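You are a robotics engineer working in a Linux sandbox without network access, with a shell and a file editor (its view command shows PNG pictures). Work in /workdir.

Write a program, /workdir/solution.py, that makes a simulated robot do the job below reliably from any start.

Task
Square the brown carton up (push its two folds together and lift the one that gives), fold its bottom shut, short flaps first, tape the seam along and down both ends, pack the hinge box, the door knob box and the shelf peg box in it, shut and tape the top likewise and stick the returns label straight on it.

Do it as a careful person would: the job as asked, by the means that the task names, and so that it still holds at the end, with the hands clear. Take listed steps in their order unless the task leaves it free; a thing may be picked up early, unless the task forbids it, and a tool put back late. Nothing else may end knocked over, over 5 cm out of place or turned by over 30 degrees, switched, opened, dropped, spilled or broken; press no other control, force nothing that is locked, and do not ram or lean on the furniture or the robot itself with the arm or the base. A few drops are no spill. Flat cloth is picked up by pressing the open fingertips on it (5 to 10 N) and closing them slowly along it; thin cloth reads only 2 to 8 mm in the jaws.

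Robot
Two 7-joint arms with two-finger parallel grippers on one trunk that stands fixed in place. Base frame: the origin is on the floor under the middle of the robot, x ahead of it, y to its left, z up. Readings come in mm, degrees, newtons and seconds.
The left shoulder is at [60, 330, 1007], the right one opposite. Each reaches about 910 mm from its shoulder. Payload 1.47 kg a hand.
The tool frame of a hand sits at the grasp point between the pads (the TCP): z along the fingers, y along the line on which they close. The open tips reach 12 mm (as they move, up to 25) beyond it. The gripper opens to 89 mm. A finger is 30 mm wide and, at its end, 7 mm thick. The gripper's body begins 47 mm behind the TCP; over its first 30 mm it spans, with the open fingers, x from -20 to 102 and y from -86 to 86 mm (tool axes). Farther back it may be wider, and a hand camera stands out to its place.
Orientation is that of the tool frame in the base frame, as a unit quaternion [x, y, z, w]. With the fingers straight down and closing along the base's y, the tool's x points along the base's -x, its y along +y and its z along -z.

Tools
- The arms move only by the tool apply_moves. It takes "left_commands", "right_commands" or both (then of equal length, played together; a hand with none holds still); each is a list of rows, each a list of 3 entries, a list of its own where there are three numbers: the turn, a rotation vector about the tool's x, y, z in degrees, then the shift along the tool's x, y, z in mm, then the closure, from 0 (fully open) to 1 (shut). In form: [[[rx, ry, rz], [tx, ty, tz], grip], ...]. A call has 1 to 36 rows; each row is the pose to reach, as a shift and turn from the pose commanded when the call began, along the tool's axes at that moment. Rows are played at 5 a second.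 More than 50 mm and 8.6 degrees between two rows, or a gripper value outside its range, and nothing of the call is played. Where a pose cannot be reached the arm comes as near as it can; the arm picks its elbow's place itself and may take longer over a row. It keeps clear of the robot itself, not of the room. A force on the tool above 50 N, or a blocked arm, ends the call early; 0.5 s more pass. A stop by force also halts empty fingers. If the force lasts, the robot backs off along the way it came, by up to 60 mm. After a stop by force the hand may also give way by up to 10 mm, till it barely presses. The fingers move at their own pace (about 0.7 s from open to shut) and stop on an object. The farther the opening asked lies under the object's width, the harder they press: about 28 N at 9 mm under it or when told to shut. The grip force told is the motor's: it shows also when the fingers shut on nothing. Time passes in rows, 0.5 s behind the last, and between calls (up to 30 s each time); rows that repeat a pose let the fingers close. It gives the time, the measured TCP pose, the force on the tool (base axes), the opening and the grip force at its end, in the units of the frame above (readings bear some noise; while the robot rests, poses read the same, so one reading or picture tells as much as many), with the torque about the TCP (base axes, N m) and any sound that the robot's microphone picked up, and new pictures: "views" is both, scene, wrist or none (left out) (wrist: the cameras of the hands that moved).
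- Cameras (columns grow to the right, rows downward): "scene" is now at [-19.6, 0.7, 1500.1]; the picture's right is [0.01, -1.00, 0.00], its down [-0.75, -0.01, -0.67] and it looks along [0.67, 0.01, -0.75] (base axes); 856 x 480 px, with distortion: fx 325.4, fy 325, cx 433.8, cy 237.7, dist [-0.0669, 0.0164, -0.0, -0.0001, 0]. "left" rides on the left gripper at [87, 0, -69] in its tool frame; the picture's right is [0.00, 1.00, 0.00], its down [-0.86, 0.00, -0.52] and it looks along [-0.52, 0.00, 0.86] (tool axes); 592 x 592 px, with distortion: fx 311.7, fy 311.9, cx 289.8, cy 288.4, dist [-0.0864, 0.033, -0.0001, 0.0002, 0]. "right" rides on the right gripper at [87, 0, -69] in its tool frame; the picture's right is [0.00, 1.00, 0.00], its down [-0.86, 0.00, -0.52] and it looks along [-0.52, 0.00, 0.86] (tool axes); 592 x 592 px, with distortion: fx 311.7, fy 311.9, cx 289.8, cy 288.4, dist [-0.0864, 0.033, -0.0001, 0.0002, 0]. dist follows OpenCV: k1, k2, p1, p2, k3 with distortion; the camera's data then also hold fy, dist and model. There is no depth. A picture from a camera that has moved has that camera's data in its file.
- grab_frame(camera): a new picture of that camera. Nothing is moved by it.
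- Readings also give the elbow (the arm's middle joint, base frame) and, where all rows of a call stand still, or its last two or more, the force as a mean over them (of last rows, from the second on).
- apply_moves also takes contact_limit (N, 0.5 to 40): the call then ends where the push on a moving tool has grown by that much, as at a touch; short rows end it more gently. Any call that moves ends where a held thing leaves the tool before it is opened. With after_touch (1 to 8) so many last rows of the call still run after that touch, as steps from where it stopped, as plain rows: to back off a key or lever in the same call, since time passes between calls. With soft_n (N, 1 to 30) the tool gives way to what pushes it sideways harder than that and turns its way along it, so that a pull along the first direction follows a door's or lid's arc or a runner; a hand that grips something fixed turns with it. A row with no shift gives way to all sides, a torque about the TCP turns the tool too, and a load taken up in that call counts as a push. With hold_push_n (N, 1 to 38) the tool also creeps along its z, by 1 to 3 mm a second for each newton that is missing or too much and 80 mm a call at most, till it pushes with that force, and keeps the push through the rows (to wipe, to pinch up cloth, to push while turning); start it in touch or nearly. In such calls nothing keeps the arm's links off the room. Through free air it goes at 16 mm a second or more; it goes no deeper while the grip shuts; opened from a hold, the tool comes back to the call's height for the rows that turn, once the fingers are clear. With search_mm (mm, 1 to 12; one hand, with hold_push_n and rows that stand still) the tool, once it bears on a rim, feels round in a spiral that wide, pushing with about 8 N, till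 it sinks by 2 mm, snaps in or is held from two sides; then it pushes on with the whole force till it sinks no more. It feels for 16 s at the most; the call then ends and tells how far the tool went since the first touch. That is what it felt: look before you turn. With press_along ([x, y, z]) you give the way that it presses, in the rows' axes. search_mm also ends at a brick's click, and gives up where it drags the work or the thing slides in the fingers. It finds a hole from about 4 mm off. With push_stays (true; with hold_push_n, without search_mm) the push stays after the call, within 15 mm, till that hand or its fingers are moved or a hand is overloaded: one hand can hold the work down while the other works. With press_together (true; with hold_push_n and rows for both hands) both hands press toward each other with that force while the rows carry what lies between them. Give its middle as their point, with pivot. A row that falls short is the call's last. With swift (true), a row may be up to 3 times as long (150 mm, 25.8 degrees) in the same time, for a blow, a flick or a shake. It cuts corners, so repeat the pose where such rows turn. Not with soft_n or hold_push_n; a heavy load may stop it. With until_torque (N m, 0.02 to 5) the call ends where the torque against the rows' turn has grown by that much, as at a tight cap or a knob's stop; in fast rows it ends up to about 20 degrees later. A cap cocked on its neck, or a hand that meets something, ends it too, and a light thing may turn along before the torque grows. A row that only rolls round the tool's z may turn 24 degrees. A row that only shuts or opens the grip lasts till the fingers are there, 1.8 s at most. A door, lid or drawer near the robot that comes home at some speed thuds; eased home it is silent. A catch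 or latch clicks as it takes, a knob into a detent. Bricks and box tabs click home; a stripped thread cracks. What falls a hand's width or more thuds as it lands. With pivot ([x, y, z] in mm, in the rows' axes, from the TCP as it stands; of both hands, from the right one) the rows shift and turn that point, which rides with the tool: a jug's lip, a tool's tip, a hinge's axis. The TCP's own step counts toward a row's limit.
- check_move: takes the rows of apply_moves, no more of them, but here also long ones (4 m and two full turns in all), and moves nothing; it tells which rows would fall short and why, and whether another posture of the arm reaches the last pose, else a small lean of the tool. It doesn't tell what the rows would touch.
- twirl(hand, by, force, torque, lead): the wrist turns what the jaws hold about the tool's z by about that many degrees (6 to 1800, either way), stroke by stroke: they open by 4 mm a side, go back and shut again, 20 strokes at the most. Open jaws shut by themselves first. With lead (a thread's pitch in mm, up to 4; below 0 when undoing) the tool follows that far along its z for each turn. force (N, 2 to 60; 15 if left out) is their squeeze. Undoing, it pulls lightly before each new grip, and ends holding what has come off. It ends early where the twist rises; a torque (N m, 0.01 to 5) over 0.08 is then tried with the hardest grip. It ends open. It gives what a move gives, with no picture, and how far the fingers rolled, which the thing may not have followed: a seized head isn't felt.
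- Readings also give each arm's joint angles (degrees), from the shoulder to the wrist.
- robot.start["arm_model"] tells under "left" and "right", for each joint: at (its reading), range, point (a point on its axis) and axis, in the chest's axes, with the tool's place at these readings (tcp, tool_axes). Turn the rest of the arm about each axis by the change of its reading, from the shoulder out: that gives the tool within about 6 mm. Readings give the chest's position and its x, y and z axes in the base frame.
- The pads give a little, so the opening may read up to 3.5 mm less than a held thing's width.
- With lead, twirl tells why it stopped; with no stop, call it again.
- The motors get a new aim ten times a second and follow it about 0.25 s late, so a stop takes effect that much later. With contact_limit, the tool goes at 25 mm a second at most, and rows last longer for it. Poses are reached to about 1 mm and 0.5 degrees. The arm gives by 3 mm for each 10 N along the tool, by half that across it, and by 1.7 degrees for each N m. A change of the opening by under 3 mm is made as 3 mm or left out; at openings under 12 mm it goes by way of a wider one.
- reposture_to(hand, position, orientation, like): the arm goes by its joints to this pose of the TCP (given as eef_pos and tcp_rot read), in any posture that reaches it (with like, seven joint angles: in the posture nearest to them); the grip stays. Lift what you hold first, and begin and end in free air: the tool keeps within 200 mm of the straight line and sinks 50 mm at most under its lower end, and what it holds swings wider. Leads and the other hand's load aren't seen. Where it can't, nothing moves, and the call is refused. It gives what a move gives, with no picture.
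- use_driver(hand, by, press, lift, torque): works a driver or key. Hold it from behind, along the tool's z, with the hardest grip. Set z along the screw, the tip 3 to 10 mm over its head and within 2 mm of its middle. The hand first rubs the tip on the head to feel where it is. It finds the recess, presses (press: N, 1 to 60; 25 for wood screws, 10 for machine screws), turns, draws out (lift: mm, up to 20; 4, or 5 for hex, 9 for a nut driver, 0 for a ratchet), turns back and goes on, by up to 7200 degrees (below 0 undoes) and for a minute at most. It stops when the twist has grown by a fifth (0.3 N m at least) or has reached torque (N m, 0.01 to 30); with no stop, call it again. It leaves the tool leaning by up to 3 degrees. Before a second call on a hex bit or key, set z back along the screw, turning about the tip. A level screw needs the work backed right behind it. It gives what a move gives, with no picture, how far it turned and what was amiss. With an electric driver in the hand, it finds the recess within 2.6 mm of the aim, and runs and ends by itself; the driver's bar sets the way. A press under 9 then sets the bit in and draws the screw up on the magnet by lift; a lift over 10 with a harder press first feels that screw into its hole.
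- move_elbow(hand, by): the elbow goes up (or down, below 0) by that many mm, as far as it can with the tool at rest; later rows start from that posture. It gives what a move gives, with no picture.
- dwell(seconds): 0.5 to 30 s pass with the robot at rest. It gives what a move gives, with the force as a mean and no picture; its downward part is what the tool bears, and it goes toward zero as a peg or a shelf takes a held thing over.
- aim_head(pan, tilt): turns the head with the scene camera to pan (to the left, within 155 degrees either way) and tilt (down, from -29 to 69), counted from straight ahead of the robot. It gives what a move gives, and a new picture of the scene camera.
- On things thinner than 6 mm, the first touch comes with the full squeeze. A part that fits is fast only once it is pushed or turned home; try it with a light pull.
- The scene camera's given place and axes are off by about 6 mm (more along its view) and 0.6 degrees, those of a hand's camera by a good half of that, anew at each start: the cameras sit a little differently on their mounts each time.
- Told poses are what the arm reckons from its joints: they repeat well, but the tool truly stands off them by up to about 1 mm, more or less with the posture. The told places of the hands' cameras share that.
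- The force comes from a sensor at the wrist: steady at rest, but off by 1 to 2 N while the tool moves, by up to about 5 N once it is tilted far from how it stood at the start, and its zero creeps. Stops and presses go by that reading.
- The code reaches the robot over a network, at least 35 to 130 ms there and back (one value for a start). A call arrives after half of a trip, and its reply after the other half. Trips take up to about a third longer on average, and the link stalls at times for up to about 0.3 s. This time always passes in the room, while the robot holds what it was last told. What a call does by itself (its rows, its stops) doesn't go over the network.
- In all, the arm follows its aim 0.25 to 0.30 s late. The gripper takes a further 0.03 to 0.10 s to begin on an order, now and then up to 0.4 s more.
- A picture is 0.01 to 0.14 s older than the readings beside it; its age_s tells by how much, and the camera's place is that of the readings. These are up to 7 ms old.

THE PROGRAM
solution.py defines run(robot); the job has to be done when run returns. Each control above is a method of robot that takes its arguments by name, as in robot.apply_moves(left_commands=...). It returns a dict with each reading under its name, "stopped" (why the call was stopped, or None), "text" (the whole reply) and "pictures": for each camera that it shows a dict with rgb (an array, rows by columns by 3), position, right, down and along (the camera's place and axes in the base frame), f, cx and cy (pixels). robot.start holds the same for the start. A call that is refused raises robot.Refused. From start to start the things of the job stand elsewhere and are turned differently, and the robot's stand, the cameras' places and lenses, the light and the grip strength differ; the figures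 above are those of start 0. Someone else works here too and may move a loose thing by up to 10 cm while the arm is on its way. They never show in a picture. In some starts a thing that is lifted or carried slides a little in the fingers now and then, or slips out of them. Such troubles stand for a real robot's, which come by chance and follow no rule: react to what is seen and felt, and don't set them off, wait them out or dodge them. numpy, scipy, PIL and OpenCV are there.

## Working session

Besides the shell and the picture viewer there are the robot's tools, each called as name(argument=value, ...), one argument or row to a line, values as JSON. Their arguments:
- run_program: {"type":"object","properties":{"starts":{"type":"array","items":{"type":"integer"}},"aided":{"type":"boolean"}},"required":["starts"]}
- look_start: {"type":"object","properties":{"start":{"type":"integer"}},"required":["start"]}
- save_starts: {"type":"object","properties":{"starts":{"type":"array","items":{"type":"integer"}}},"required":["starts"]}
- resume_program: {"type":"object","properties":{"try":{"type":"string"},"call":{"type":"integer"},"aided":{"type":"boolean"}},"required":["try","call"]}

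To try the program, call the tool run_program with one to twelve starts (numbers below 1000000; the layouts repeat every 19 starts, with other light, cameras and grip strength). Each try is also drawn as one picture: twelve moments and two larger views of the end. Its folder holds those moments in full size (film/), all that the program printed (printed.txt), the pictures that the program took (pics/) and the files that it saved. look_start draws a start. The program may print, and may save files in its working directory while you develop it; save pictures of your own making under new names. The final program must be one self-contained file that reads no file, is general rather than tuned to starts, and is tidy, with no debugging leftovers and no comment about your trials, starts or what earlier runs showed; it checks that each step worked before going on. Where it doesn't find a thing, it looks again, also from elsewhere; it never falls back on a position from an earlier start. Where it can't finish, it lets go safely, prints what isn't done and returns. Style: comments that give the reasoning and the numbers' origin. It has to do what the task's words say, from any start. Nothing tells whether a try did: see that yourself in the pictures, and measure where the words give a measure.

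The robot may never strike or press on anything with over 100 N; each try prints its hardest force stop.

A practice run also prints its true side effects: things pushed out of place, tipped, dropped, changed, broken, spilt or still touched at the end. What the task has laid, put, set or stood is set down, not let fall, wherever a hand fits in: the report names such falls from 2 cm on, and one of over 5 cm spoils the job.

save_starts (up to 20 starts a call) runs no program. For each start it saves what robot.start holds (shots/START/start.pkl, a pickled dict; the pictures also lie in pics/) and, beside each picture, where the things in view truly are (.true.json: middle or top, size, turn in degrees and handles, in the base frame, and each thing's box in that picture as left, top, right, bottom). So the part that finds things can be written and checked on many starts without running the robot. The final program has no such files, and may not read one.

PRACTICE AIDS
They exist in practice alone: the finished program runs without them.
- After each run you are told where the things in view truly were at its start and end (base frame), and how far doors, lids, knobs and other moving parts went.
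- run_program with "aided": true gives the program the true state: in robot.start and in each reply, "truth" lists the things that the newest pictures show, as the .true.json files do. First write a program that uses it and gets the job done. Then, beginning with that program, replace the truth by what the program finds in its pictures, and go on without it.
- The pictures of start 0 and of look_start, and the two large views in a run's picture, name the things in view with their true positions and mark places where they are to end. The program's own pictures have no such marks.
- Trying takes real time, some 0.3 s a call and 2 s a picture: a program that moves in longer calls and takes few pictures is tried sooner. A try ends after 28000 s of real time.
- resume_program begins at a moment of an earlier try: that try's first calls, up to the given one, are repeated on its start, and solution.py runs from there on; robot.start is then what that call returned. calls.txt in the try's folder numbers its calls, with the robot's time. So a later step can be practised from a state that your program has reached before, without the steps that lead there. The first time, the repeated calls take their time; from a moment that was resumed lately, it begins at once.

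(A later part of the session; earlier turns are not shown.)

```bash
cd /workdir; cat src/02_arm.py src/03_body.py
```

```text
# ---------------------------------------------------------------- the arms

class Arm:
    """Foresees an arm's joints along a path, for many postures at once.

    The robot follows rows with the least joint motion, so a damped least-squares
    step per row tells beforehand whether a path would wind a joint into its limit
    or pass a singular posture, where the wrist may swing the wrong way round.
    """
    LEVER = 300     # mm that weigh as much as one radian; about a link's length
    STRETCH = 638   # shoulder to wrist, 10 short of the straight arm

    def __init__(self, start, hand):
        model = start['arm_model'][hand]
        chest, axes = np.array(start['chest position']), np.array(start['chest axes'])
        self.side = SIDE[hand]
        self.zero = np.array(model['at'])
        self.low, self.high = np.array(model['range']).T
        self.points = chest + np.array(model['point']) @ axes
        self.axes = unit(np.array(model['axis']) @ axes)
        self.tcp = chest + np.array(model['tcp']) @ axes
        self.tool = Rotation.from_matrix((np.array(model['tool_axes']) @ axes).T).as_matrix()
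        self.shoulder = self.points[0]
        self.wrist = self.tool.T @ (self.points[5] - self.tcp)

    def within_reach(self, waypoint):
        """Leans a waypoint about the fingertips, as far as the arm's length asks; mostly not at all."""
        tip = waypoint[0] + 25 * waypoint[1][:, 2]
        for _ in range(4):
            place, R = waypoint[:2]
            span = R.T @ (self.shoulder - place)
            excess = np.hypot(norm(span[:2]) - norm(self.wrist[:2]), span[2] - self.wrist[2]) - self.STRETCH
            if excess > 0.3:        # a degree brings the wrist about 4.3 nearer
                waypoint = swung(waypoint, tip, np.cross(R[:, 2], tip - self.shoulder), min(excess / 4.3, 12))
        return waypoint

    def forward(self, q):
        """Tool places, tool axes, Jacobians and joint places for the postures q."""
        R, t = np.tile(np.eye(3), (len(q), 1, 1)), np.zeros((len(q), 3))
        points, axes = [], []
        for point, axis, angle in zip(self.points, self.axes, np.radians(q - self.zero).T):
            points.append(R @ point + t)
            axes.append(R @ axis)
            R = R @ Rotation.from_rotvec(angle[:, None] * axis).as_matrix()
            t = points[-1] - R @ point
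        points, axes, p = np.stack(points, 1), np.stack(axes, 1), R @ self.tcp + t
        J = np.concatenate([np.cross(axes, p[:, None] - points) / self.LEVER, axes], 2)
        return p, R @ self.tool, J.transpose(0, 2, 1), points

    def approach(self, q, pose, rounds, damping=1e-4):
        for _ in range(rounds):
            p, R, J, points = self.forward(q)
            error = np.hstack([(pose[0] - p) / self.LEVER, rotvec(pose[1] @ R.transpose(0, 2, 1))])
            JJ = J @ J.transpose(0, 2, 1)
            dq = J.transpose(0, 2, 1) @ np.linalg.solve(JJ + damping * np.eye(6), error[..., None])
            dq = np.degrees(dq[..., 0])
            dq /= np.maximum(1, np.abs(dq).max(1, keepdims=True) / 20)
            q = np.clip(q + dq, self.low, self.high)
        return q, norm(error) * self.LEVER, JJ, points

    def follow(self, q, start, way):
        """The postures at the way's end, and the worst strain met on it (0 is easy)."""
        worst, way = np.zeros(len(q)), [self.within_reach(pose) for pose in way]
        for a, b in zip([start, *way], way):
            for pose in between(a, b, steps_between(a, b, 40, 8)):
                q, miss, JJ, points = self.approach(q, pose, 3)
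                room = np.minimum(q - self.low, self.high - q).min(1)
                agility = np.sqrt(np.abs(np.linalg.eigvalsh(JJ)[:, 0]))
                elbow = points[:, 3] - self.shoulder
                strain = (np.maximum(0, miss - 1) * 2 + np.maximum(0, 15 - room) / 5
                          + np.maximum(0, 0.16 - agility) * 20
                          # the elbow belongs up and out, off the bench and the head
                          + np.maximum(0, 60 - elbow[:, 2]) / 40
                          + np.maximum(0, -self.side * elbow[:, 1] - np.maximum(90, elbow[:, 0])) / 30)
                worst = np.maximum(worst, strain)
        return q, worst

    def postures(self, pose):
        """A spread of the postures that reach a pose, the upper arm not thrown backward."""
        spread = np.random.default_rng(0).uniform(-1, 1, (240, 7))
        seeds = vec(0, 30, 0, 90, 0, 20, 0) + spread * vec(70, 30, 70, 40, 110, 70, 170)
        q, miss, _, _ = self.approach(seeds, pose, 30, 2e-3)
        return q[miss < 1]


# ---------------------------------------------------------------- moving

FULL_OPENING = 88.8
# Each hand changes its posture at a porch on its own side, 160 above the standing
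# carton's flaps; from there it hides nothing on the bench from the head's camera.
PORCH = {LEFT: vec(450, 150, 1130), RIGHT: vec(450, -420, 1130)}
GUN_NOSE = vec(150, 0, 150)     # in the tool's frame; only the gun is ever carried to a porch


def closure(opening):
    return 1 - opening / FULL_OPENING


def fingertips(place, R, opening=0):
    """The waypoint that puts the tips' middle at a place; they reach farther as they shut."""
    beyond = np.interp(opening, (0, 44, 67, FULL_OPENING), (25.6, 24.8, 20.5, 13))
    return place - beyond * R[:, 2], R, closure(opening)


def camera_pose(place, target, top):
    """The tool pose that has the hand's camera look from a place at a target."""
    R = frame(target - place, top) @ turn(Y, 31.3)      # the camera's tilt on the hand
    return place - R @ vec(87, 0, -69), R


class Body:
    """The two hands, moved by waypoints in the base frame."""

    def __init__(self, robot):
        self.robot, self.reading = robot, robot.start
        self.arms = {hand: Arm(robot.start, hand) for hand in HANDS}
        self.aim = {hand: (*self.pose(hand), max(0, closure(self.width(hand)))) for hand in HANDS}
        self.load = {}      # hand -> the width of what it carries

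    def pose(self, hand):
        return (np.array(self.reading[f'{hand}_eef_pos']),
                Rotation.from_quat(self.reading[f'{hand}_tcp_rot']).as_matrix())

    def tip(self, hand):
        """The middle of the shut fingers' tips."""
        place, R = self.pose(hand)
        return place + 25.6 * R[:, 2]

    def outward(self, hand, place):
        """The level direction from a shoulder to a place."""
        return unit(at_height(place - self.arms[hand].shoulder, 0))

    def roll(self, hand, pose):
        """How far the camera's side is turned from outward; the wrist's range ends near 180."""
        return wrap(yaw_of(pose[1][:, 0]) - yaw_of(self.outward(hand, pose[0])))

    def force(self, hand):
        return np.array(self.reading[f'{hand}_ft_force'])

    def width(self, hand):
        return self.reading[f'{hand}_width']

    def joints(self, hand):
        return np.array([self.reading[f'{hand}_joint angles']])

    def settle(self, *hands):
        """Counts further moves from where the hands are, which also takes out their sag."""
        for hand in hands:
            self.aim[hand] = (*self.pose(hand), self.aim[hand][2])

    def note(self, reading):
        """Takes in a reply. Jaws that have closed on by some mm have lost their load."""
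        self.reading = reading
        for hand, width in self.load.items():
            if self.width(hand) < width - 3:
                del self.load[hand]
                raise Trouble(f'the {hand} hand lost what it carried')

    def commands(self, hand, rows):
        p0, R0, _ = self.aim[hand]
        return [[np.degrees(rotvec(R0.T @ R)).tolist(), (R0.T @ (p - p0)).tolist(), float(grip)]
                for p, R, grip in rows]

    def play(self, rows, **options):
        """Plays equally many rows for each hand; tells whether they ended at a touch."""
        while any(rows.values()):
            commands = {f'{hand}_commands': self.commands(hand, rows[hand][:36]) for hand in rows}
            self.note(self.robot.apply_moves(**commands, **options))
            self.aim.update({hand: rows[hand][:36][-1] for hand in rows})
            stop, played = self.reading['stopped'], 36
            if stop:
                self.settle(*HANDS)
                if 'as much as was asked' in stop:
                    return True
                # a flap that the fingers leave counts as a lost thing too, but does no harm
                require('left the tool' in stop, stop)
                played = int(re.search(r'row (\d+)', stop)[1])
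                self.move({hand: [rows[hand][played - 1]] for hand in rows})
            for hand in rows:
                (p, R), (aimed_p, aimed_R, _) = self.pose(hand), self.aim[hand]
                # an arm gives by about 1.3 mm for each newton; more than that is a shortfall
                if (norm(p - aimed_p) > 12 + 1.3 * norm(self.force(hand))
                        or angle_between(R, aimed_R) > 10):
                    self.settle(hand)
                    raise Shortfall(f'the {hand} hand fell short of its aim')
            rows = {hand: rows[hand][played:] for hand in rows}
        return False

    def move(self, ways, step=45, swing=8, **options):
        """Takes the hands together through their waypoints, by so much a row at most."""
        rows, now = {hand: [] for hand in ways}, dict(self.aim)
        for goals in zip(*[map(self.arms[hand].within_reach, way) for hand, way in ways.items()]):
            count = max(steps_between(now[hand], goal, step, swing) for hand, goal in zip(ways, goals))
            for hand, goal in zip(ways, goals):
                grip = goal[2] if len(goal) > 2 and hand not in self.load else now[hand][2]
                rows[hand] += [(*pose, grip) for pose in between(now[hand], goal, count)]
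                now[hand] = rows[hand][-1]
        return self.play(rows, **options)

    def go(self, hand, *way, **options):
        return self.move({hand: way}, **options)

    def shift(self, by, **options):
        return self.move({hand: [shifted(self.aim[hand], by[hand])] for hand in by}, **options)

    def grip(self, opening, *hands):
        self.play({hand: [(*self.aim[hand][:2], closure(opening))] for hand in hands})

    def press(self, hand, newtons, unloaded, way=-UP):
        """Moves a hand on till it pushes that hard, counted from its reading in free air."""
        for _ in range(20):
            lack = newtons + (self.force(hand) - unloaded) @ way
            if abs(lack) < 1.5:
                return
            self.shift({hand: np.clip(lack / 1.8, -5, 5) * way})    # about 1.8 N for each mm
        raise Trouble(f'the {hand} hand finds nothing to press on')

    def porch(self, hand, pose):
        """The porch's pose for a work pose: the tool turns with the arm, so the wrist need not."""
        swing = yaw_of(self.outward(hand, PORCH[hand])) - yaw_of(self.outward(hand, pose[0]))
        R = turn(UP, swing) @ pose[1]
        # a level hand keeps its wrist off the chest, and the gun hangs clear of the carton
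        return PORCH[hand] + 100 * max(0, R[0, 2]) * X + 70 * (hand in self.load) * UP, R

    def retreat(self, hand):
        """The porch, with the tool rolled if that makes the way there easier."""
        place, R = self.porch(hand, self.aim[hand])
        return min([(place, turn(UP, roll) @ R) for roll in (0, -20, 20, -40, 40)], key=lambda pose: round(
            self.arms[hand].follow(self.joints(hand), self.aim[hand], [pose])[1][0]))

    def travel(self, ways):
        """Brings the hands by their porches to their ways' starts, in postures fit for the rest."""
        with suppress(Shortfall):       # near the porch will do, since the posture changes next
            self.move({hand: [self.retreat(hand)] for hand in ways})
        for hand, way in ways.items():
            self.change_posture(hand, way)
        self.move({hand: [self.porch(hand, way[0]), way[0]] for hand, way in ways.items()})
        self.settle(*ways)

    def burden(self, hand, q, start, way):
        """How hard a way is in the postures q, from the porch and back; plain postures are preferred."""
        arm, risen = self.arms[hand], at_height(way[-1][0], max(way[-1][0][2], 980))
        end, strain = arm.follow(q, start, [self.porch(hand, way[0]), *way, (risen, way[-1][1])])
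        back = arm.follow(end, (risen, way[-1][1]), [self.porch(hand, way[-1])])[1]
        return strain + np.minimum(back, 6) / 4 + q[:, :6] ** 2 @ (3, 1, 1, 0, 1, 0) / 200 ** 2

    def easiest(self, hand, ways):
        """Of several ways to do a thing, the one with the least strain and turning."""
        def cost(way):
            porch = self.porch(hand, way[0])
            turning = sum(angle_between(a[1], b[1]) for a, b in zip(way, way[1:]))
            return self.burden(hand, self.arms[hand].postures(porch), porch, way).min() + turning / 180

        require(ways, f'the {hand} hand has no way to get there')
        return min(ways, key=cost)

    def change_posture(self, hand, way):
        """Goes to the way's porch by the joints, if the way is easier in another posture."""
        arm, now, pose = self.arms[hand], self.joints(hand), self.porch(hand, way[0])
        as_it_is = self.burden(hand, now, self.aim[hand], way)[0]
        if as_it_is < 0.7:
            return
        goals = arm.postures(pose)
        cost = self.burden(hand, goals, pose, way) + np.abs(goals - now).sum(1) / 1000
        for share in np.linspace(0, 1, 13):
            p, R, _, _ = arm.forward(now + share * (goals - now))
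            for point in (p, p + R @ (GUN_NOSE if hand in self.load else vec(0, 0, 25))):
                # on the way it stays over the carton, before the chest and off the other arm
                cost += 10 * ((point[:, 2] < 1010) | (point[:, 0] < 230)
                              | (arm.side * (point[:, 1] + 130) < 40))
        if len(goals) and cost.min() < as_it_is - 0.15:
            self.hop(hand, now[0], goals[cost.argmin()])

    def hop(self, hand, start, goal):
        """Leads the arm along a straight line in its joints; the robot refuses wide swings."""
        if np.abs(goal - start).max() <= 60:
            p, R, _, _ = self.arms[hand].forward(goal[None])
            try:
                self.note(self.robot.reposture_to(
                    hand=hand, position=p[0].tolist(), like=goal.tolist(),
                    orientation=Rotation.from_matrix(R[0]).as_quat().tolist()))
            except self.robot.Refused:
                require(np.abs(goal - start).max() > 10, f'the {hand} arm found no way to its posture')
            else:
                self.settle(hand)
                require(not self.reading['stopped'], self.reading['stopped'])
                return
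        self.hop(hand, start, (start + goal) / 2)
        self.hop(hand, (start + goal) / 2, goal)
```

```bash
cd /workdir; cat src/04_vision.py
```

```text
# ---------------------------------------------------------------- seeing

BENCH = 720     # height of the bench top


def ramp(value, none, full):
    return np.clip((value - none) / (full - none), 0, 1)


class View:
    """One picture, its camera's geometry, and maps of the colours that matter."""

    def __init__(self, picture, mount):
        self.picture = picture
        self.mount = mount      # the camera's slip on its mount: 3 shifts, 3 turns
        rows, columns = picture['rgb'].shape[:2]
        # in a hand's square picture the gripper's own body fills the lowest sixth
        self.size = vec(columns, rows * (0.84 if rows == columns else 1))
        self.maps = self.colour_maps()

    def camera(self, mount=None):
        mount = self.mount if mount is None else mount
        axes = np.column_stack([self.picture[name] for name in ('right', 'down', 'along')])
        slip = Rotation.from_rotvec(mount[3:], degrees=True).as_matrix()
        return self.picture['position'] + axes @ mount[:3], axes @ slip

    def pixels(self, points, mount=None):
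        place, axes = self.camera(mount)
        local = (points - place) @ axes
        flat = np.clip(local[..., :2] / np.maximum(local[..., 2:], 1), -3, 3)
        pic, r2 = self.picture, (flat ** 2).sum(-1, keepdims=True)
        k1, k2, _, _, k3 = pic['dist']      # the tangential terms stay far under a pixel
        flat = flat * (1 + r2 * (k1 + r2 * (k2 + r2 * k3)))
        return flat * (pic['f'], pic['fy']) + (pic['cx'], pic['cy'])

    def inside(self, pixels):
        return ((pixels > 3) & (pixels < self.size - 4)).all(-1)

    @staticmethod
    def sample(image, pixels):
        pixels = np.clip(pixels, -9, 9999).astype(np.float32)
        return cv2.remap(image, pixels[..., 0], pixels[..., 1], cv2.INTER_LINEAR)

    def colour_maps(self):
        """0 to 1 per pixel for each colour, with the grey bench as the white balance."""
        rgb = cv2.GaussianBlur(self.picture['rgb'].astype(np.float32), (0, 0), 0.6) + 6
        pixels = self.pixels(plan_points(BENCH, 8))
        seen = self.sample(rgb, pixels)[self.inside(pixels)]
        if len(seen) < 200:
            seen = rgb[::8, ::8].reshape(-1, 3)
        tint = np.ptp(seen, axis=1) / seen.max(1)
        dull = seen[(tint < 0.3) & (seen.mean(1) > 60) & (seen.mean(1) < 200)]
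        grey = np.median(dull, axis=0) if len(dull) else vec(128, 128, 128)
        hue, sat, value = cv2.split(cv2.cvtColor(rgb / grey.astype(np.float32), cv2.COLOR_RGB2HSV))

        def near(middle, half):
            return ramp(np.abs(wrap(hue - middle)), half + 6, half)

        return {'card': near(36, 13) * ramp(sat, 0.08, 0.45) * ramp(value, 0.25, 0.4),
                'red': near(4, 13) * ramp(sat, 0.15, 0.5),
                'green': near(122, 35) * ramp(sat, 0.1, 0.33),
                'blue': near(217, 15) * ramp(sat, 0.22, 0.48),
                'white': ramp(value, 1.05, 1.5) * ramp(sat, 0.35, 0.2),
                'grey': ramp(sat, 0.25, 0.15) * ramp(value, 0.3, 0.5),
                'dark': ramp(value, 0.6, 0.3)}

    def shows(self, colour, points):
        """How much of a colour the picture has at these points in the room."""
        pixels = self.pixels(np.atleast_2d(points)[None] if np.ndim(points) < 3 else points)
        return self.sample(self.maps[colour], pixels) * self.inside(pixels)

    def warmth(self, points):
        """The logarithm of red over blue at these points, which neither shade nor exposure changes."""
        pixels = self.pixels(np.array([points]))
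        rgb = self.sample(self.picture['rgb'].astype(np.float32), pixels)[0] + 6
        return np.where(self.inside(pixels)[0], np.log(rgb[:, 0] / rgb[:, 2]), np.nan)

    def scale(self, place):
        """Pixels for each mm at a place."""
        return self.picture['f'] / norm(place - self.camera()[0])


PLAN_CORNER, PLAN_SIZE, CELL = vec(330, -860), vec(640, 1360), 4    # what the arms can reach


def plan_points(z, cell=CELL):
    y, x = np.meshgrid(np.arange(0, PLAN_SIZE[1], cell), np.arange(0, PLAN_SIZE[0], cell))
    return np.stack([x + PLAN_CORNER[0], y + PLAN_CORNER[1], np.full_like(x, z)], -1)


def raster(parts, corner=PLAN_CORNER, size=PLAN_SIZE):
    """1 in the plan's cells that lie under one of the convex parts."""
    image = np.zeros((size // CELL).astype(int), np.uint8)
    for part in parts:
        cells = np.round((part[:, :2] - corner) / CELL).astype(np.int32)
        cv2.fillConvexPoly(image, cv2.convexHull(cells[:, ::-1].copy()), 1)
    return image


def overhead(views, colour, z):
    """A colour's map on the level z, as the mean of the views whose fingers hide it not."""
    points, total, count = plan_points(z), 0, 0
    for view in views:
        clear = view.inside(view.pixels(points)) - view.shows('dark', points)
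        total, count = total + clear * view.shows(colour, points), count + clear
    return total / np.maximum(count, 0.5)


def block(x, y, z):
    """The corners of a block that spans the three ranges."""
    return vec(*[(a, b, c) for a in x for b in y for c in z])


class Thing:
    """A thing as convex parts. Its state is x, y, yaw and what else shapes it."""

    def __init__(self, parts, colours, state, doubt):
        self.parts = parts                  # the rest of the state -> corners of each part
        self.colours = colours
        self.state = np.array(state, float)
        self.doubt = np.array(doubt, float)     # how far each number may be off
        self.match = 0.0                    # share of its outline that the pictures showed

    place = property(lambda self: vec(*self.state[:2], 0))
    yaw = property(lambda self: self.state[2])
    along = property(lambda self: heading(self.state[2]))
    across = property(lambda self: heading(self.state[2] + 90))

    def at(self, along, across, z):
        return self.place + along * self.along + across * self.across + z * UP

    def put(self, parts):
        """Parts given in its own frame, where they are in the room."""
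        return [self.place + part @ (self.along, self.across, UP) for part in parts]

    def corners(self):
        return self.put(self.parts(*self.state[3:]))

    def moved(self, x, y, yaw, *shape):
        state = (x, y, yaw, *shape, *self.state[3 + len(shape):])
        return Thing(self.parts, self.colours, state, self.doubt)

    def outline(self, view):
        """Points round its silhouette, as weights on its corners, with their outward normals."""
        place, axes = view.camera()
        parts = self.corners()
        local = (np.vstack(parts) - place) @ axes
        flat = local[:, :2] / np.maximum(local[:, 2:], 1) * view.picture['f']
        edges, first = [], 0
        for index, part in enumerate(parts):
            ring = first + cv2.convexHull(flat[first:first + len(part)].astype(np.float32),
                                          returnPoints=False)[:, 0]
            sides = flat[np.roll(ring, -1)] - flat[ring]
            normals = sides[:, ::-1] * (1, -1) / (norm(sides)[:, None] + 1e-9)
            edges.append((index, ring, sides, normals))
            first += len(part)
        weights, outward, one = [], [], np.eye(len(flat))
        for index, ring, sides, normals in edges:
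            for a, b, side, normal in zip(ring, np.roll(ring, -1), sides, normals):
                count = int(min(norm(side) / 4 + 0.5, 30))
                t = (np.arange(count)[:, None] + 0.5) / max(count, 1)
                mix = one[a] * (1 - t) + one[b] * t
                for other, others_ring, _, others_normals in edges:
                    if other != index:
                        beyond = (mix @ flat + 3 * normal)[:, None] - flat[others_ring]
                        mix = mix[((beyond * others_normals).sum(-1) > 0).any(1)]
                weights.append(mix)
                outward.append(np.tile(normal, (len(mix), 1)))
        return np.vstack(weights), np.vstack(outward)

    def edges_in(self, view, reach):
        """Where the picture has the thing's colour end, within reach (mm) of its outline."""
        weights, normals = self.outline(view)
        points = weights @ np.vstack(self.corners())
        pixels = view.pixels(points)
        shown = view.inside(pixels)
        weights, normals, pixels = weights[shown], normals[shown], pixels[shown]
        if not len(pixels):
            return weights, normals, pixels, np.zeros(0)
        span = max(2.5, reach * view.scale(points.mean(0)))
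        offsets = np.arange(-span - 2, span + 2.1, 0.5)
        rays = pixels[:, None] + offsets[:, None] * normals[:, None]
        profile = np.minimum(1, sum(view.sample(view.maps[c], rays) for c in self.colours))
        fall = profile[:, :-6] - profile[:, 6:]     # over three pixels, a blurred edge's width
        best = (fall * (1 - 0.3 * (offsets[3:-3] / span) ** 2)).argmax(1)
        rows, window = np.arange(len(best)), best[:, None] + np.arange(6)
        slope = np.maximum(profile[:, :-1] - profile[:, 1:], 0)[rows[:, None], window] ** 2 + 1e-9
        offset = (slope * (offsets[window] + 0.25)).sum(1) / slope.sum(1)
        return weights, normals, pixels + offset[:, None] * normals, ramp(fall[rows, best], 0.15, 0.5)


def fit(things, views, reach=16, mounts=()):
    """Moves the things' outlines onto the pictures' edges, ignoring what hides them.

    The given camera mounts, pairs of (slip, doubt), are fitted along with them.
    """
    unknowns = [(thing.state, thing.doubt) for thing in things] + list(mounts)
    before = np.concatenate([values for values, _ in unknowns])
    doubt = np.concatenate([doubt for _, doubt in unknowns])
    cuts = np.cumsum([len(values) for values, _ in unknowns])[:-1]

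    def put(numbers):
        for (values, _), new in zip(unknowns, np.split(numbers, cuts)):
            values[:] = new

    def gaps(numbers):
        put(numbers)
        corners = {thing: np.vstack(thing.corners()) for thing in things}
        return np.concatenate([((view.pixels(weights @ corners[thing]) - seen) * normals).sum(1)
                               for thing, view, weights, normals, seen, _ in found])

    now = before.copy()
    for span in np.geomspace(reach, 3, 6):
        found = [(thing, view, *thing.edges_in(view, span)) for thing in things for view in views]
        sharp = np.concatenate([entry[-1] for entry in found])
        gap = gaps(now)
        J = np.column_stack([gaps(now + step) - gap for step in np.diag(doubt / 100)]) * 100
        change = np.zeros(len(now))
        for tolerance in np.geomspace(span / 2, max(span / 8, 0.6), 4):
            # neighbouring samples share their errors, so each counts for a third
            trust = sharp / (1 + ((gap + J @ change) / tolerance) ** 2) ** 2 / 3
            change = np.linalg.solve(J.T @ (J * trust[:, None]) + np.eye(len(now)),
                                     (before - now) / doubt - J.T @ (trust * gap))
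        now += change * doubt
        put(now)
    gap = np.split(np.abs(gaps(now)), np.cumsum([len(entry[-1]) for entry in found]))
    for thing in things:        # an edge agrees within 1.5 pixels or 1.2 mm
        agrees = np.concatenate([entry[-1] * (off < max(1.5, 1.2 * entry[1].scale(thing.at(0, 0, BENCH))))
                                 for entry, off in zip(found, gap) if entry[0] is thing])
        thing.match = agrees.sum() / max(20, len(agrees))


def best_fit(guesses, views, reach=16):
    for guess in guesses:
        fit([guess], views, reach)
    return max(guesses, key=lambda guess: guess.match)


def search(thing, views, bench, taken):
    """Finds a low thing anywhere: where its colour best fills its shape and ends round it."""
    level = np.vstack(thing.corners())[:, 2].max()
    seen = overhead(views, thing.colours[0], level) * (raster([bench]) > raster(taken))
    yaws, scores, guesses = range(-180, 180, 10), [], []
    for yaw in yaws:
        shape = raster(thing.moved(0, 0, yaw).corners(), vec(-248, -248), vec(500, 500))
        ring = cv2.dilate(shape, np.ones((9, 9))) - shape
        scores.append(cv2.filter2D(seen, -1, shape / shape.sum() - ring / ring.sum(),
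                                   borderType=cv2.BORDER_CONSTANT))
    scores, points = np.array(scores), plan_points(0)
    for _ in range(5):      # look-alikes, such as the white leaflet, lose on their outlines
        index, *cell = np.unravel_index(scores.argmax(), scores.shape)
        guesses.append(thing.moved(*points[tuple(cell)][:2], yaws[index]))
        scores[:, norm(points - guesses[-1].place) < 70] = -1
    return best_fit(guesses, views)


def bench_top(views):
    """Points that span the largest grey patch, kept off its rim, where the red floor shows."""
    grey = cv2.erode((overhead(views, 'grey', BENCH) > 0.6).astype(np.uint8), np.ones((7, 7)))
    count, patches, stats, _ = cv2.connectedComponentsWithStats(grey)
    require(count > 1, 'the bench is not in view')
    return plan_points(BENCH)[patches == 1 + stats[1:, cv2.CC_STAT_AREA].argmax()]


# ---------------------------------------------------------------- the things
# Their sizes are measured on the things themselves.

LONG, SHORT, FLAP = 220, 150, 75        # the carton's walls from fold to fold, and its flaps
FLAT_HALF, TUBE_HALF = 187, 126.5       # flat: middle to fold, middle to the flaps' edges
# The long flaps' hinges while it stands on its top flaps, and once it is turned over;
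# the short flaps' hinges lie 3 lower, and the shut flaps' face 2 higher.
BOTTOM_RIM, TOP_RIM = BENCH + 177, BENCH + 103
BOXES = {'hinge box': ('blue', 100, 52, 36), 'door knob box': ('green', 70, 45, 38),
         'shelf peg box': ('red', 65, 42, 30)}
LABEL_LENGTH, LABEL_WIDTH, FEEDER_TOP = 114, 76, BENCH + 75
FEEDER = [block((-57, 57), (-38, 38), (FEEDER_TOP,)), block((-34, 84), (-55, 55), (BENCH + 30,))]
HANDLE_HEIGHT = BENCH + 29
ROLLER = vec(235, -34, 0)               # in the gun's frame, from the handle's middle


def disc(x, y, z, radius):
    return vec(*[vec(x, y, z) + radius * heading(a) for a in range(0, 360, 15)])


GUN = [block((-58, 72), (-11, 11), (BENCH,)), disc(130, 27, BENCH, 56),
       block((60, 250), (-50, 0), (BENCH,))]


def flat_carton():
    """Its yaw runs from the fold beside the upper short wall to the other fold."""
    parts = [block((-FLAT_HALF, FLAT_HALF), (-50, 50), (1, 10)),
             block((-33, 183), (-TUBE_HALF, TUBE_HALF), (9, 13)),
             block((-183, 33), (-TUBE_HALF, TUBE_HALF), (0, 4)),
             block((-183, -39), (-124, 124), (4, 10)), block((39, 183), (-124, 124), (2, 8))]
    return Thing(lambda: [part + BENCH * UP for part in parts], ['card'], (0, 0, 0), (20, 20, 8))


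def lying_tube(place, yaw, skew):
    """Its place is the middle of the long wall that it lies on."""
    def parts(skew):
        wall = vec(cos(skew), 0, sin(skew))
        return [block((-LONG / 2 - 2, LONG / 2 + 2), (-TUBE_HALF, TUBE_HALF), (-2, SHORT + 3))
                @ (X, Y, wall) + (BENCH + 4) * UP]
    return Thing(parts, ['card'], (*place[:2], yaw, skew), (20, 20, 8, 15))


def standing_carton(rim, place, yaw, skew=90, flaps=(0, 0, 0, 0)):
    """Its yaw runs along the seam, away from the robot. The upper flaps are the near and far
    short ones, then the left and right long ones; at 0 they stand up, at 90 they are shut."""
    def parts(skew, *flaps):
        short, end, card = heading(skew), heading(skew - 90), 4 / max(sin(skew), 0.3)
        walls = block(vec(-1, 1) * (LONG / 2 + card), vec(-1, 1) * (SHORT / 2 + card), (BENCH, rim))
        hinges = [(side * 112 * X + (rim - 3) * UP, side * end, 72 * short) for side in (-1, 1)]
        hinges += [(side * 77 * short + rim * UP, side * Y, 108 * X) for side in (1, -1)]
        return [walls @ (X, short, UP)] + [
            hinge + block((-1, 1), (0, FLAP), (-2, 2))
            @ (half, UP * cos(fold) - out * sin(fold), out * cos(fold) + UP * sin(fold))
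            for (hinge, out, half), fold in zip(hinges, flaps)]
    return Thing(parts, ['card'], (*place[:2], yaw, skew, *flaps), (20, 20, 8, 6, 12, 12, 12, 12))


def small_box(name, floor=BENCH):
    colour, length, width, height = BOXES[name]
    body = block((-length / 2, length / 2), (-width / 2, width / 2), (floor, floor + height))
    return Thing(lambda: [body], [colour, 'white'], (0, 0, 0), (15, 15, 20))


def label_sheet(z):
    sheet = block((-LABEL_LENGTH / 2, LABEL_LENGTH / 2), (-LABEL_WIDTH / 2, LABEL_WIDTH / 2), (z,))
    return Thing(lambda: [sheet], ['white'], (0, 0, 0), (15, 15, 10))


HANDLE = block((-57.5, 72), (-10, 10), (-15, 15))


def tape_gun():
    """Its red parts: the handle, whose middle is its place, and the roll's hub."""
    parts = [HANDLE + HANDLE_HEIGHT * UP, disc(130, 27, HANDLE_HEIGHT + 25.5, 36.5)]
    return Thing(lambda: parts, ['red'], (0, 0, 0), (15, 15, 8))


def fallen_gun(handle, twist, roll):
    """The handle and the tape roll of a gun that lies rolled by quarter turns about its handle.
    On edge it rests on the handle's end, and on its nose or its tape roll."""
    pitch, height = {0: (0, 29), 90: (7, 18), 180: (0, 26), 270: (21, 30)}[roll]

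    def parts(roll):
        R = turn(Y, -pitch) @ turn(X, roll)
        return [part @ R.T + (BENCH + height) * UP
                for part in (HANDLE, np.vstack([disc(130, 27, z, 56) for z in (-25, 25)]))]
    return Thing(parts, ['red', 'card'], (*handle.place[:2], handle.yaw + twist, roll), (15, 15, 8, 2))
```

```bash
cd /workdir; cat src/05_plan.py src/06_hands.py
```

```text
# ---------------------------------------------------------------- where to work

def patch(along, across):
    return block(along, across, (0,))


def room_round(parts):
    """For each cell of the plan, its distance from the parts; below 0 inside them."""
    filled = raster(parts)
    outside, inside = (cv2.distanceTransform(image, cv2.DIST_L2, 5) for image in (1 - filled, filled))
    return CELL * (np.minimum(outside, 999) - inside)


def least(room, parts, places=np.zeros((1, 3))):
    """The least value of a plan under the parts, for each of the places that they are moved to."""
    corner = np.vstack(parts).min(0)[:2]
    cells = np.argwhere(raster(parts, corner, vec(900, 900))[::2, ::2]) * 2
    cells = cells + ((places[:, None, :2] + corner - PLAN_CORNER) / CELL).round().astype(int)
    cells = np.clip(cells, 0, np.array(room.shape) - 1)
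    return room[cells[..., 0], cells[..., 1]].min(1)


class Site(Thing):
    """The room that a step takes on the bench, about the thing that it works on."""
    MARGIN = 25

    def __init__(self, room, stand, reach, aside=-np.inf):
        super().__init__(lambda: room, [], (0, 0, 0), ())
        self.stand = stand      # what has to lie on the bench
        self.reach = reach      # a hand, where it has to get, and how far from its shoulder that may be
        self.aside = aside      # how far its axis has to pass to the left of the right shoulder

    def choose(self, wish, yaws, obstacles, bench, arms):
        """Takes the pose nearest to the wish (x, y, yaw) that leaves it room and is in reach."""
        room, off_bench = room_round(obstacles), room_round([bench])
        offsets = np.arange(-240, 241, 12)
        places = vec(*[(wish[0] + x, wish[1] + y, 0) for x in offsets for y in offsets])
        choices = []
        for yaw in yaws:
            self.state[:] = 0, 0, yaw
            lack = (np.maximum(0, self.MARGIN - least(room, self.corners(), places))
                    + np.maximum(0, -least(-off_bench, self.put([self.stand]), places)))
            lack += np.maximum(0, self.aside - (places - arms[RIGHT].shoulder) @ self.across)
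            for hand, along, across, limit in self.reach:
                span = places + self.at(along, across, 0) - at_height(arms[hand].shoulder, 0)
                lack += np.maximum(0, norm(span) - limit)
            cost = 20 * lack + norm(places[:, :2] - wish[:2]) + 2 * abs(wrap(yaw - wish[2]))
            choices.append((cost.min(), *places[cost.argmin(), :2], yaw))
        self.state[:] = min(choices)[1:]
        return self


def squaring_site():
    """The flat carton, a hand at each fold, and the left hand coming for its near flap."""
    return Site([patch((-FLAT_HALF, FLAT_HALF), (-TUBE_HALF, TUBE_HALF)),
                 patch((-245, -FLAT_HALF), (-100, 25)), patch((FLAT_HALF, 250), (-20, 20)),
                 patch((-230, 0), (-280, -120))],
                patch((-200, 200), (-40, 40)),
                [(LEFT, -200, 0, 725), (RIGHT, 200, 0, 715), (LEFT, 0, -121, 820)])


def shearing_site():
    """The standing carton, its far wall held while the near one swings from side to side."""
    far = patch((-115, 115), (79, 79))
    swings = [np.vstack([far, far - (SHORT + 8) * heading(skew)]) for skew in (35, 65, 90, 115, 145)]
    return Site(swings, patch((-110, 110), (-55, 79)), [(LEFT, -80, 77, 750), (RIGHT, 200, 0, 650)])


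def taping_site():
    """The standing carton, and the gun's nose beyond both ends of its seam. The right wrist runs
    170 beside the seam and cannot come within 210 of its shoulder; the carton may turn a little."""
    return Site([patch((-120, 120), (-90, 90)), patch((-260, 170), (-35, 35))],
                patch((-65, 65), (-45, 45)), [(LEFT, -60, 30, 720), (RIGHT, 112, 0, 690)], 432)


def packing_site():
    """The carton as it turns over, the left hand beside it, and that hand's reach into it."""
    return Site([patch((-150, 150), (-80, 80)), patch((-30, 30), (80, 170))],
                patch((-85, 85), (-70, 70)), [(LEFT, 33, 6, 725)])


def hand_room(grasp, parts):
    """The least distance of the fingers, the knuckles and the body from what stands as high as they."""
    place, R, grip = grasp
    half = (1 - grip) * FULL_OPENING / 2
    hand = Thing(None, [], (*place[:2], yaw_of(R[:, 0])), ())
    return min(least(room_round([part for part in parts if part[:, 2].max() > place[2] + height]),
                     hand.put([patch(along, (-across, across))]))[0]
               for along, across, height in (((-16, 16), half + 14, -22), ((-18, 18), 50 + 0.8 * half, 20),
                                             ((-25, 105), 45, 50)))


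def parking_site():
    """A small box, and the open fingers on either side of it."""
    return Site([patch((-50, 50), (-30, 30)), patch((-15, 15), (-65, 65))],
                patch((-60, 60), (-40, 40)), [(LEFT, 0, 0, 690)])


# ---------------------------------------------------------------- how the hands meet the work

def leaning(towards, degrees, camera_side):
    """Fingers down, their tips ahead in a level direction."""
    return frame(towards * sin(degrees) - UP * cos(degrees), camera_side)


def riding(pose, thing, goal):
    """The way of a hand that keeps its hold while a thing slides and turns to a goal."""
    return [shifted(swung(pose, thing.place, UP, wrap(goal.yaw - thing.yaw) * share),
                    (goal.place - thing.place) * share) for share in np.linspace(0, 1, 9)]


def is_at(thing, goal, distance, degrees):
    return norm(thing.place - goal.place) < distance and abs(wrap(thing.yaw - goal.yaw)) < degrees


def squaring_ways(flat, left_tip, right_tip, give=0.7):
    """The left tips stay behind their fold; the right ones ride up with the fold that gives.
    Each arm gives way by `give` mm for each newton of the push."""
    ways = {LEFT: [], RIGHT: []}
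    # The creases start at 16 to 24 N and need less as the lever grows. The fingers lean away
    # from the rising walls, and both hands drift to the right to make room for the left one's
    # lean. The right tips stay in the notch of the corner: 8 lower, the step in the fingers'
    # backs would come to stand on the wall's edge.
    for skew, push, left_lean, right_lean in (
            (2.5, 29, 7, 8), (4, 29, 7, 8), (8, 26, 7, 8), (13, 17, 7, 8), (20, 12, 7, 8), (30, 9, 7, 10),
            (40, 7, 10, 15), (50, 4, 18, 20), (60, 3, 28, 25), (75, 1, 38, 30), (88, 0, 45, 35),
            (96, 0, 48, 35)):
        corner = flat.along * (SHORT * cos(skew) - SHORT) + UP * ((SHORT - 1.5) * sin(skew) - 5.2)
        drift = flat.along * 0.8 * SHORT * (1 - cos(skew))
        ways[LEFT].append(fingertips(
            left_tip + drift + flat.along * push * give + UP * (7 * sin(left_lean) - 0.8),
            leaning(flat.along, left_lean, -flat.across)))
        ways[RIGHT].append(fingertips(right_tip + drift + corner - flat.along * push * give,
                                      leaning(-flat.along, right_lean, flat.across)))
    return ways


def at_flap(hinge, out, fold, radius):
    """Where fingertips meet a flap, and its outer normal there. A flap that leans out
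    is lifted by its edge, with the tips as far under that as when it stands upright."""
    if fold < 0:
        return hinge + FLAP * (UP * cos(fold) - out * sin(fold)) - UP * (FLAP - radius), out
    return hinge + radius * (UP * cos(fold) - out * sin(fold)), out * cos(fold) + UP * sin(fold)


def pushing(place, normal, R):
    """Shut fingers on a face; their tips' edges lie 13 from the middle, and half the card is 2."""
    return fingertips(place + normal * (2 + 13 * abs(normal @ R[:, 0])), R)


def rearward(carton):
    """Back along the seam, but not quite: the wrist cannot turn the camera right at its shoulder."""
    return heading(carton.yaw + 196)


def short_flap_way(carton, rim, hand):
    """Card springs back by about 72 degrees, so a flap folded by 166 stays level. At the end the
    finger lies along the flap and presses on its hinge, which centres a carton that has slid."""
    out, now = -SIDE[hand] * carton.along, min(carton.state[4 if hand == LEFT else 5], 60)
    camera_side = rearward(carton) if hand == LEFT else out
    way = [pushing(*at_flap(carton.place + 112 * out + (rim - 3) * UP, out, fold,
                            np.interp(fold, (120, 166), (56, 51))),
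                   leaning(-out, np.interp(fold, (0, 70, 115, 166), (0, 18, 18, 12)), camera_side))
           for fold in np.linspace(now - 15, 166, 19)]
    return [*way, shifted(way[-1], 4 * out)]


def long_flap_ways(carton, rim):
    """The right hand folds its flap ahead. The left one, a little open, folds its own with the
    outer finger and ends astride the seam, so that it alone holds both flaps down."""
    def left(fold):
        place, normal = at_flap(carton.at(-75, 77, rim), carton.across, fold, 57)
        return fingertips(place + 2 * normal - 17 * carton.across + 4 * UP,
                          leaning(carton.along, 15, rearward(carton)), 34)

    def right(fold):
        return pushing(*at_flap(carton.at(-5, -77, rim), -carton.across, fold, 52),
                       leaning(carton.across, 35, -carton.across))

    start = np.minimum(carton.state[6:], 45) - 8
    keys = np.maximum([start, (-25, -25), (0, 0), (15, 15), (40, 45), (45, 90), (70, 94), (90, 94),
                       (97, 94)], start)
    folds = np.vstack([np.linspace(a, b, 5)[1:] for a, b in zip(keys, keys[1:]) if (a != b).any()])
    return {LEFT: [shifted(left(start[0]), 6 * carton.across), *map(left, folds[:, 0])],
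            RIGHT: [shifted(right(start[1]), -6 * carton.across), *map(right, folds[:, 1])]}


def on_wall(middle, hand, raised, up=UP, half=75):
    """Both open fingertips on a long wall of a carton that lies along x. The hand is raised
    from the wall's normal towards `up`, and rolls on the tips' edges, 13 from their middle."""
    inward = -SIDE[hand] * Y
    R = frame(inward * cos(raised) - up * sin(raised), inward * sin(raised) + up * cos(raised))
    return middle - inward * half + 13 * np.sign(raised) * (up - R[:, 0]) - 13 * R[:, 2], R, 0


def box_grasp(box, name, side, along=0):
    """Across its width, 15 down from its top; the lean lifts the camera clear of the rest."""
    _, _, width, height = BOXES[name]
    side = box.along * np.sign(box.along @ side)
    return fingertips(box.at(along, 0, BENCH + height - 15), leaning(side, 6, side), width + 22)


def pitch_of(R):
    """How far the fingers lean towards the camera's side."""
    return np.degrees(np.arctan2(R[2, 0], -R[2, 2]))


# The gun is held slantwise from behind, its handle against the palm, which bears its weight.
GUN_GRIP = vec(35, 0, 2), frame(vec(sin(47), 0, -cos(47)), X)
LEG = 42                        # how far down each end the roller goes


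def with_gun(grip, carton, top, track):
    """The tool's way for a track of the gun: its roller's middle along the seam and over the
    top, and how far its handle leans from upright towards the robot, the way that it travels."""
    way = []
    for along, over, lean in track:
        nose = carton.along * sin(lean) - UP * cos(lean)
        axes = np.column_stack([nose, np.cross(nose, carton.across), -carton.across])
        way.append((carton.at(along, 0, top + over) + axes @ (grip[0] - ROLLER), axes @ grip[1]))
    return way


def label_grip(along, pitch, side):
    """Fingers along a label, one above it and one under it, the camera to its left or right."""
    return frame(along * cos(pitch) - UP * sin(pitch), side * np.cross(UP, along))
```

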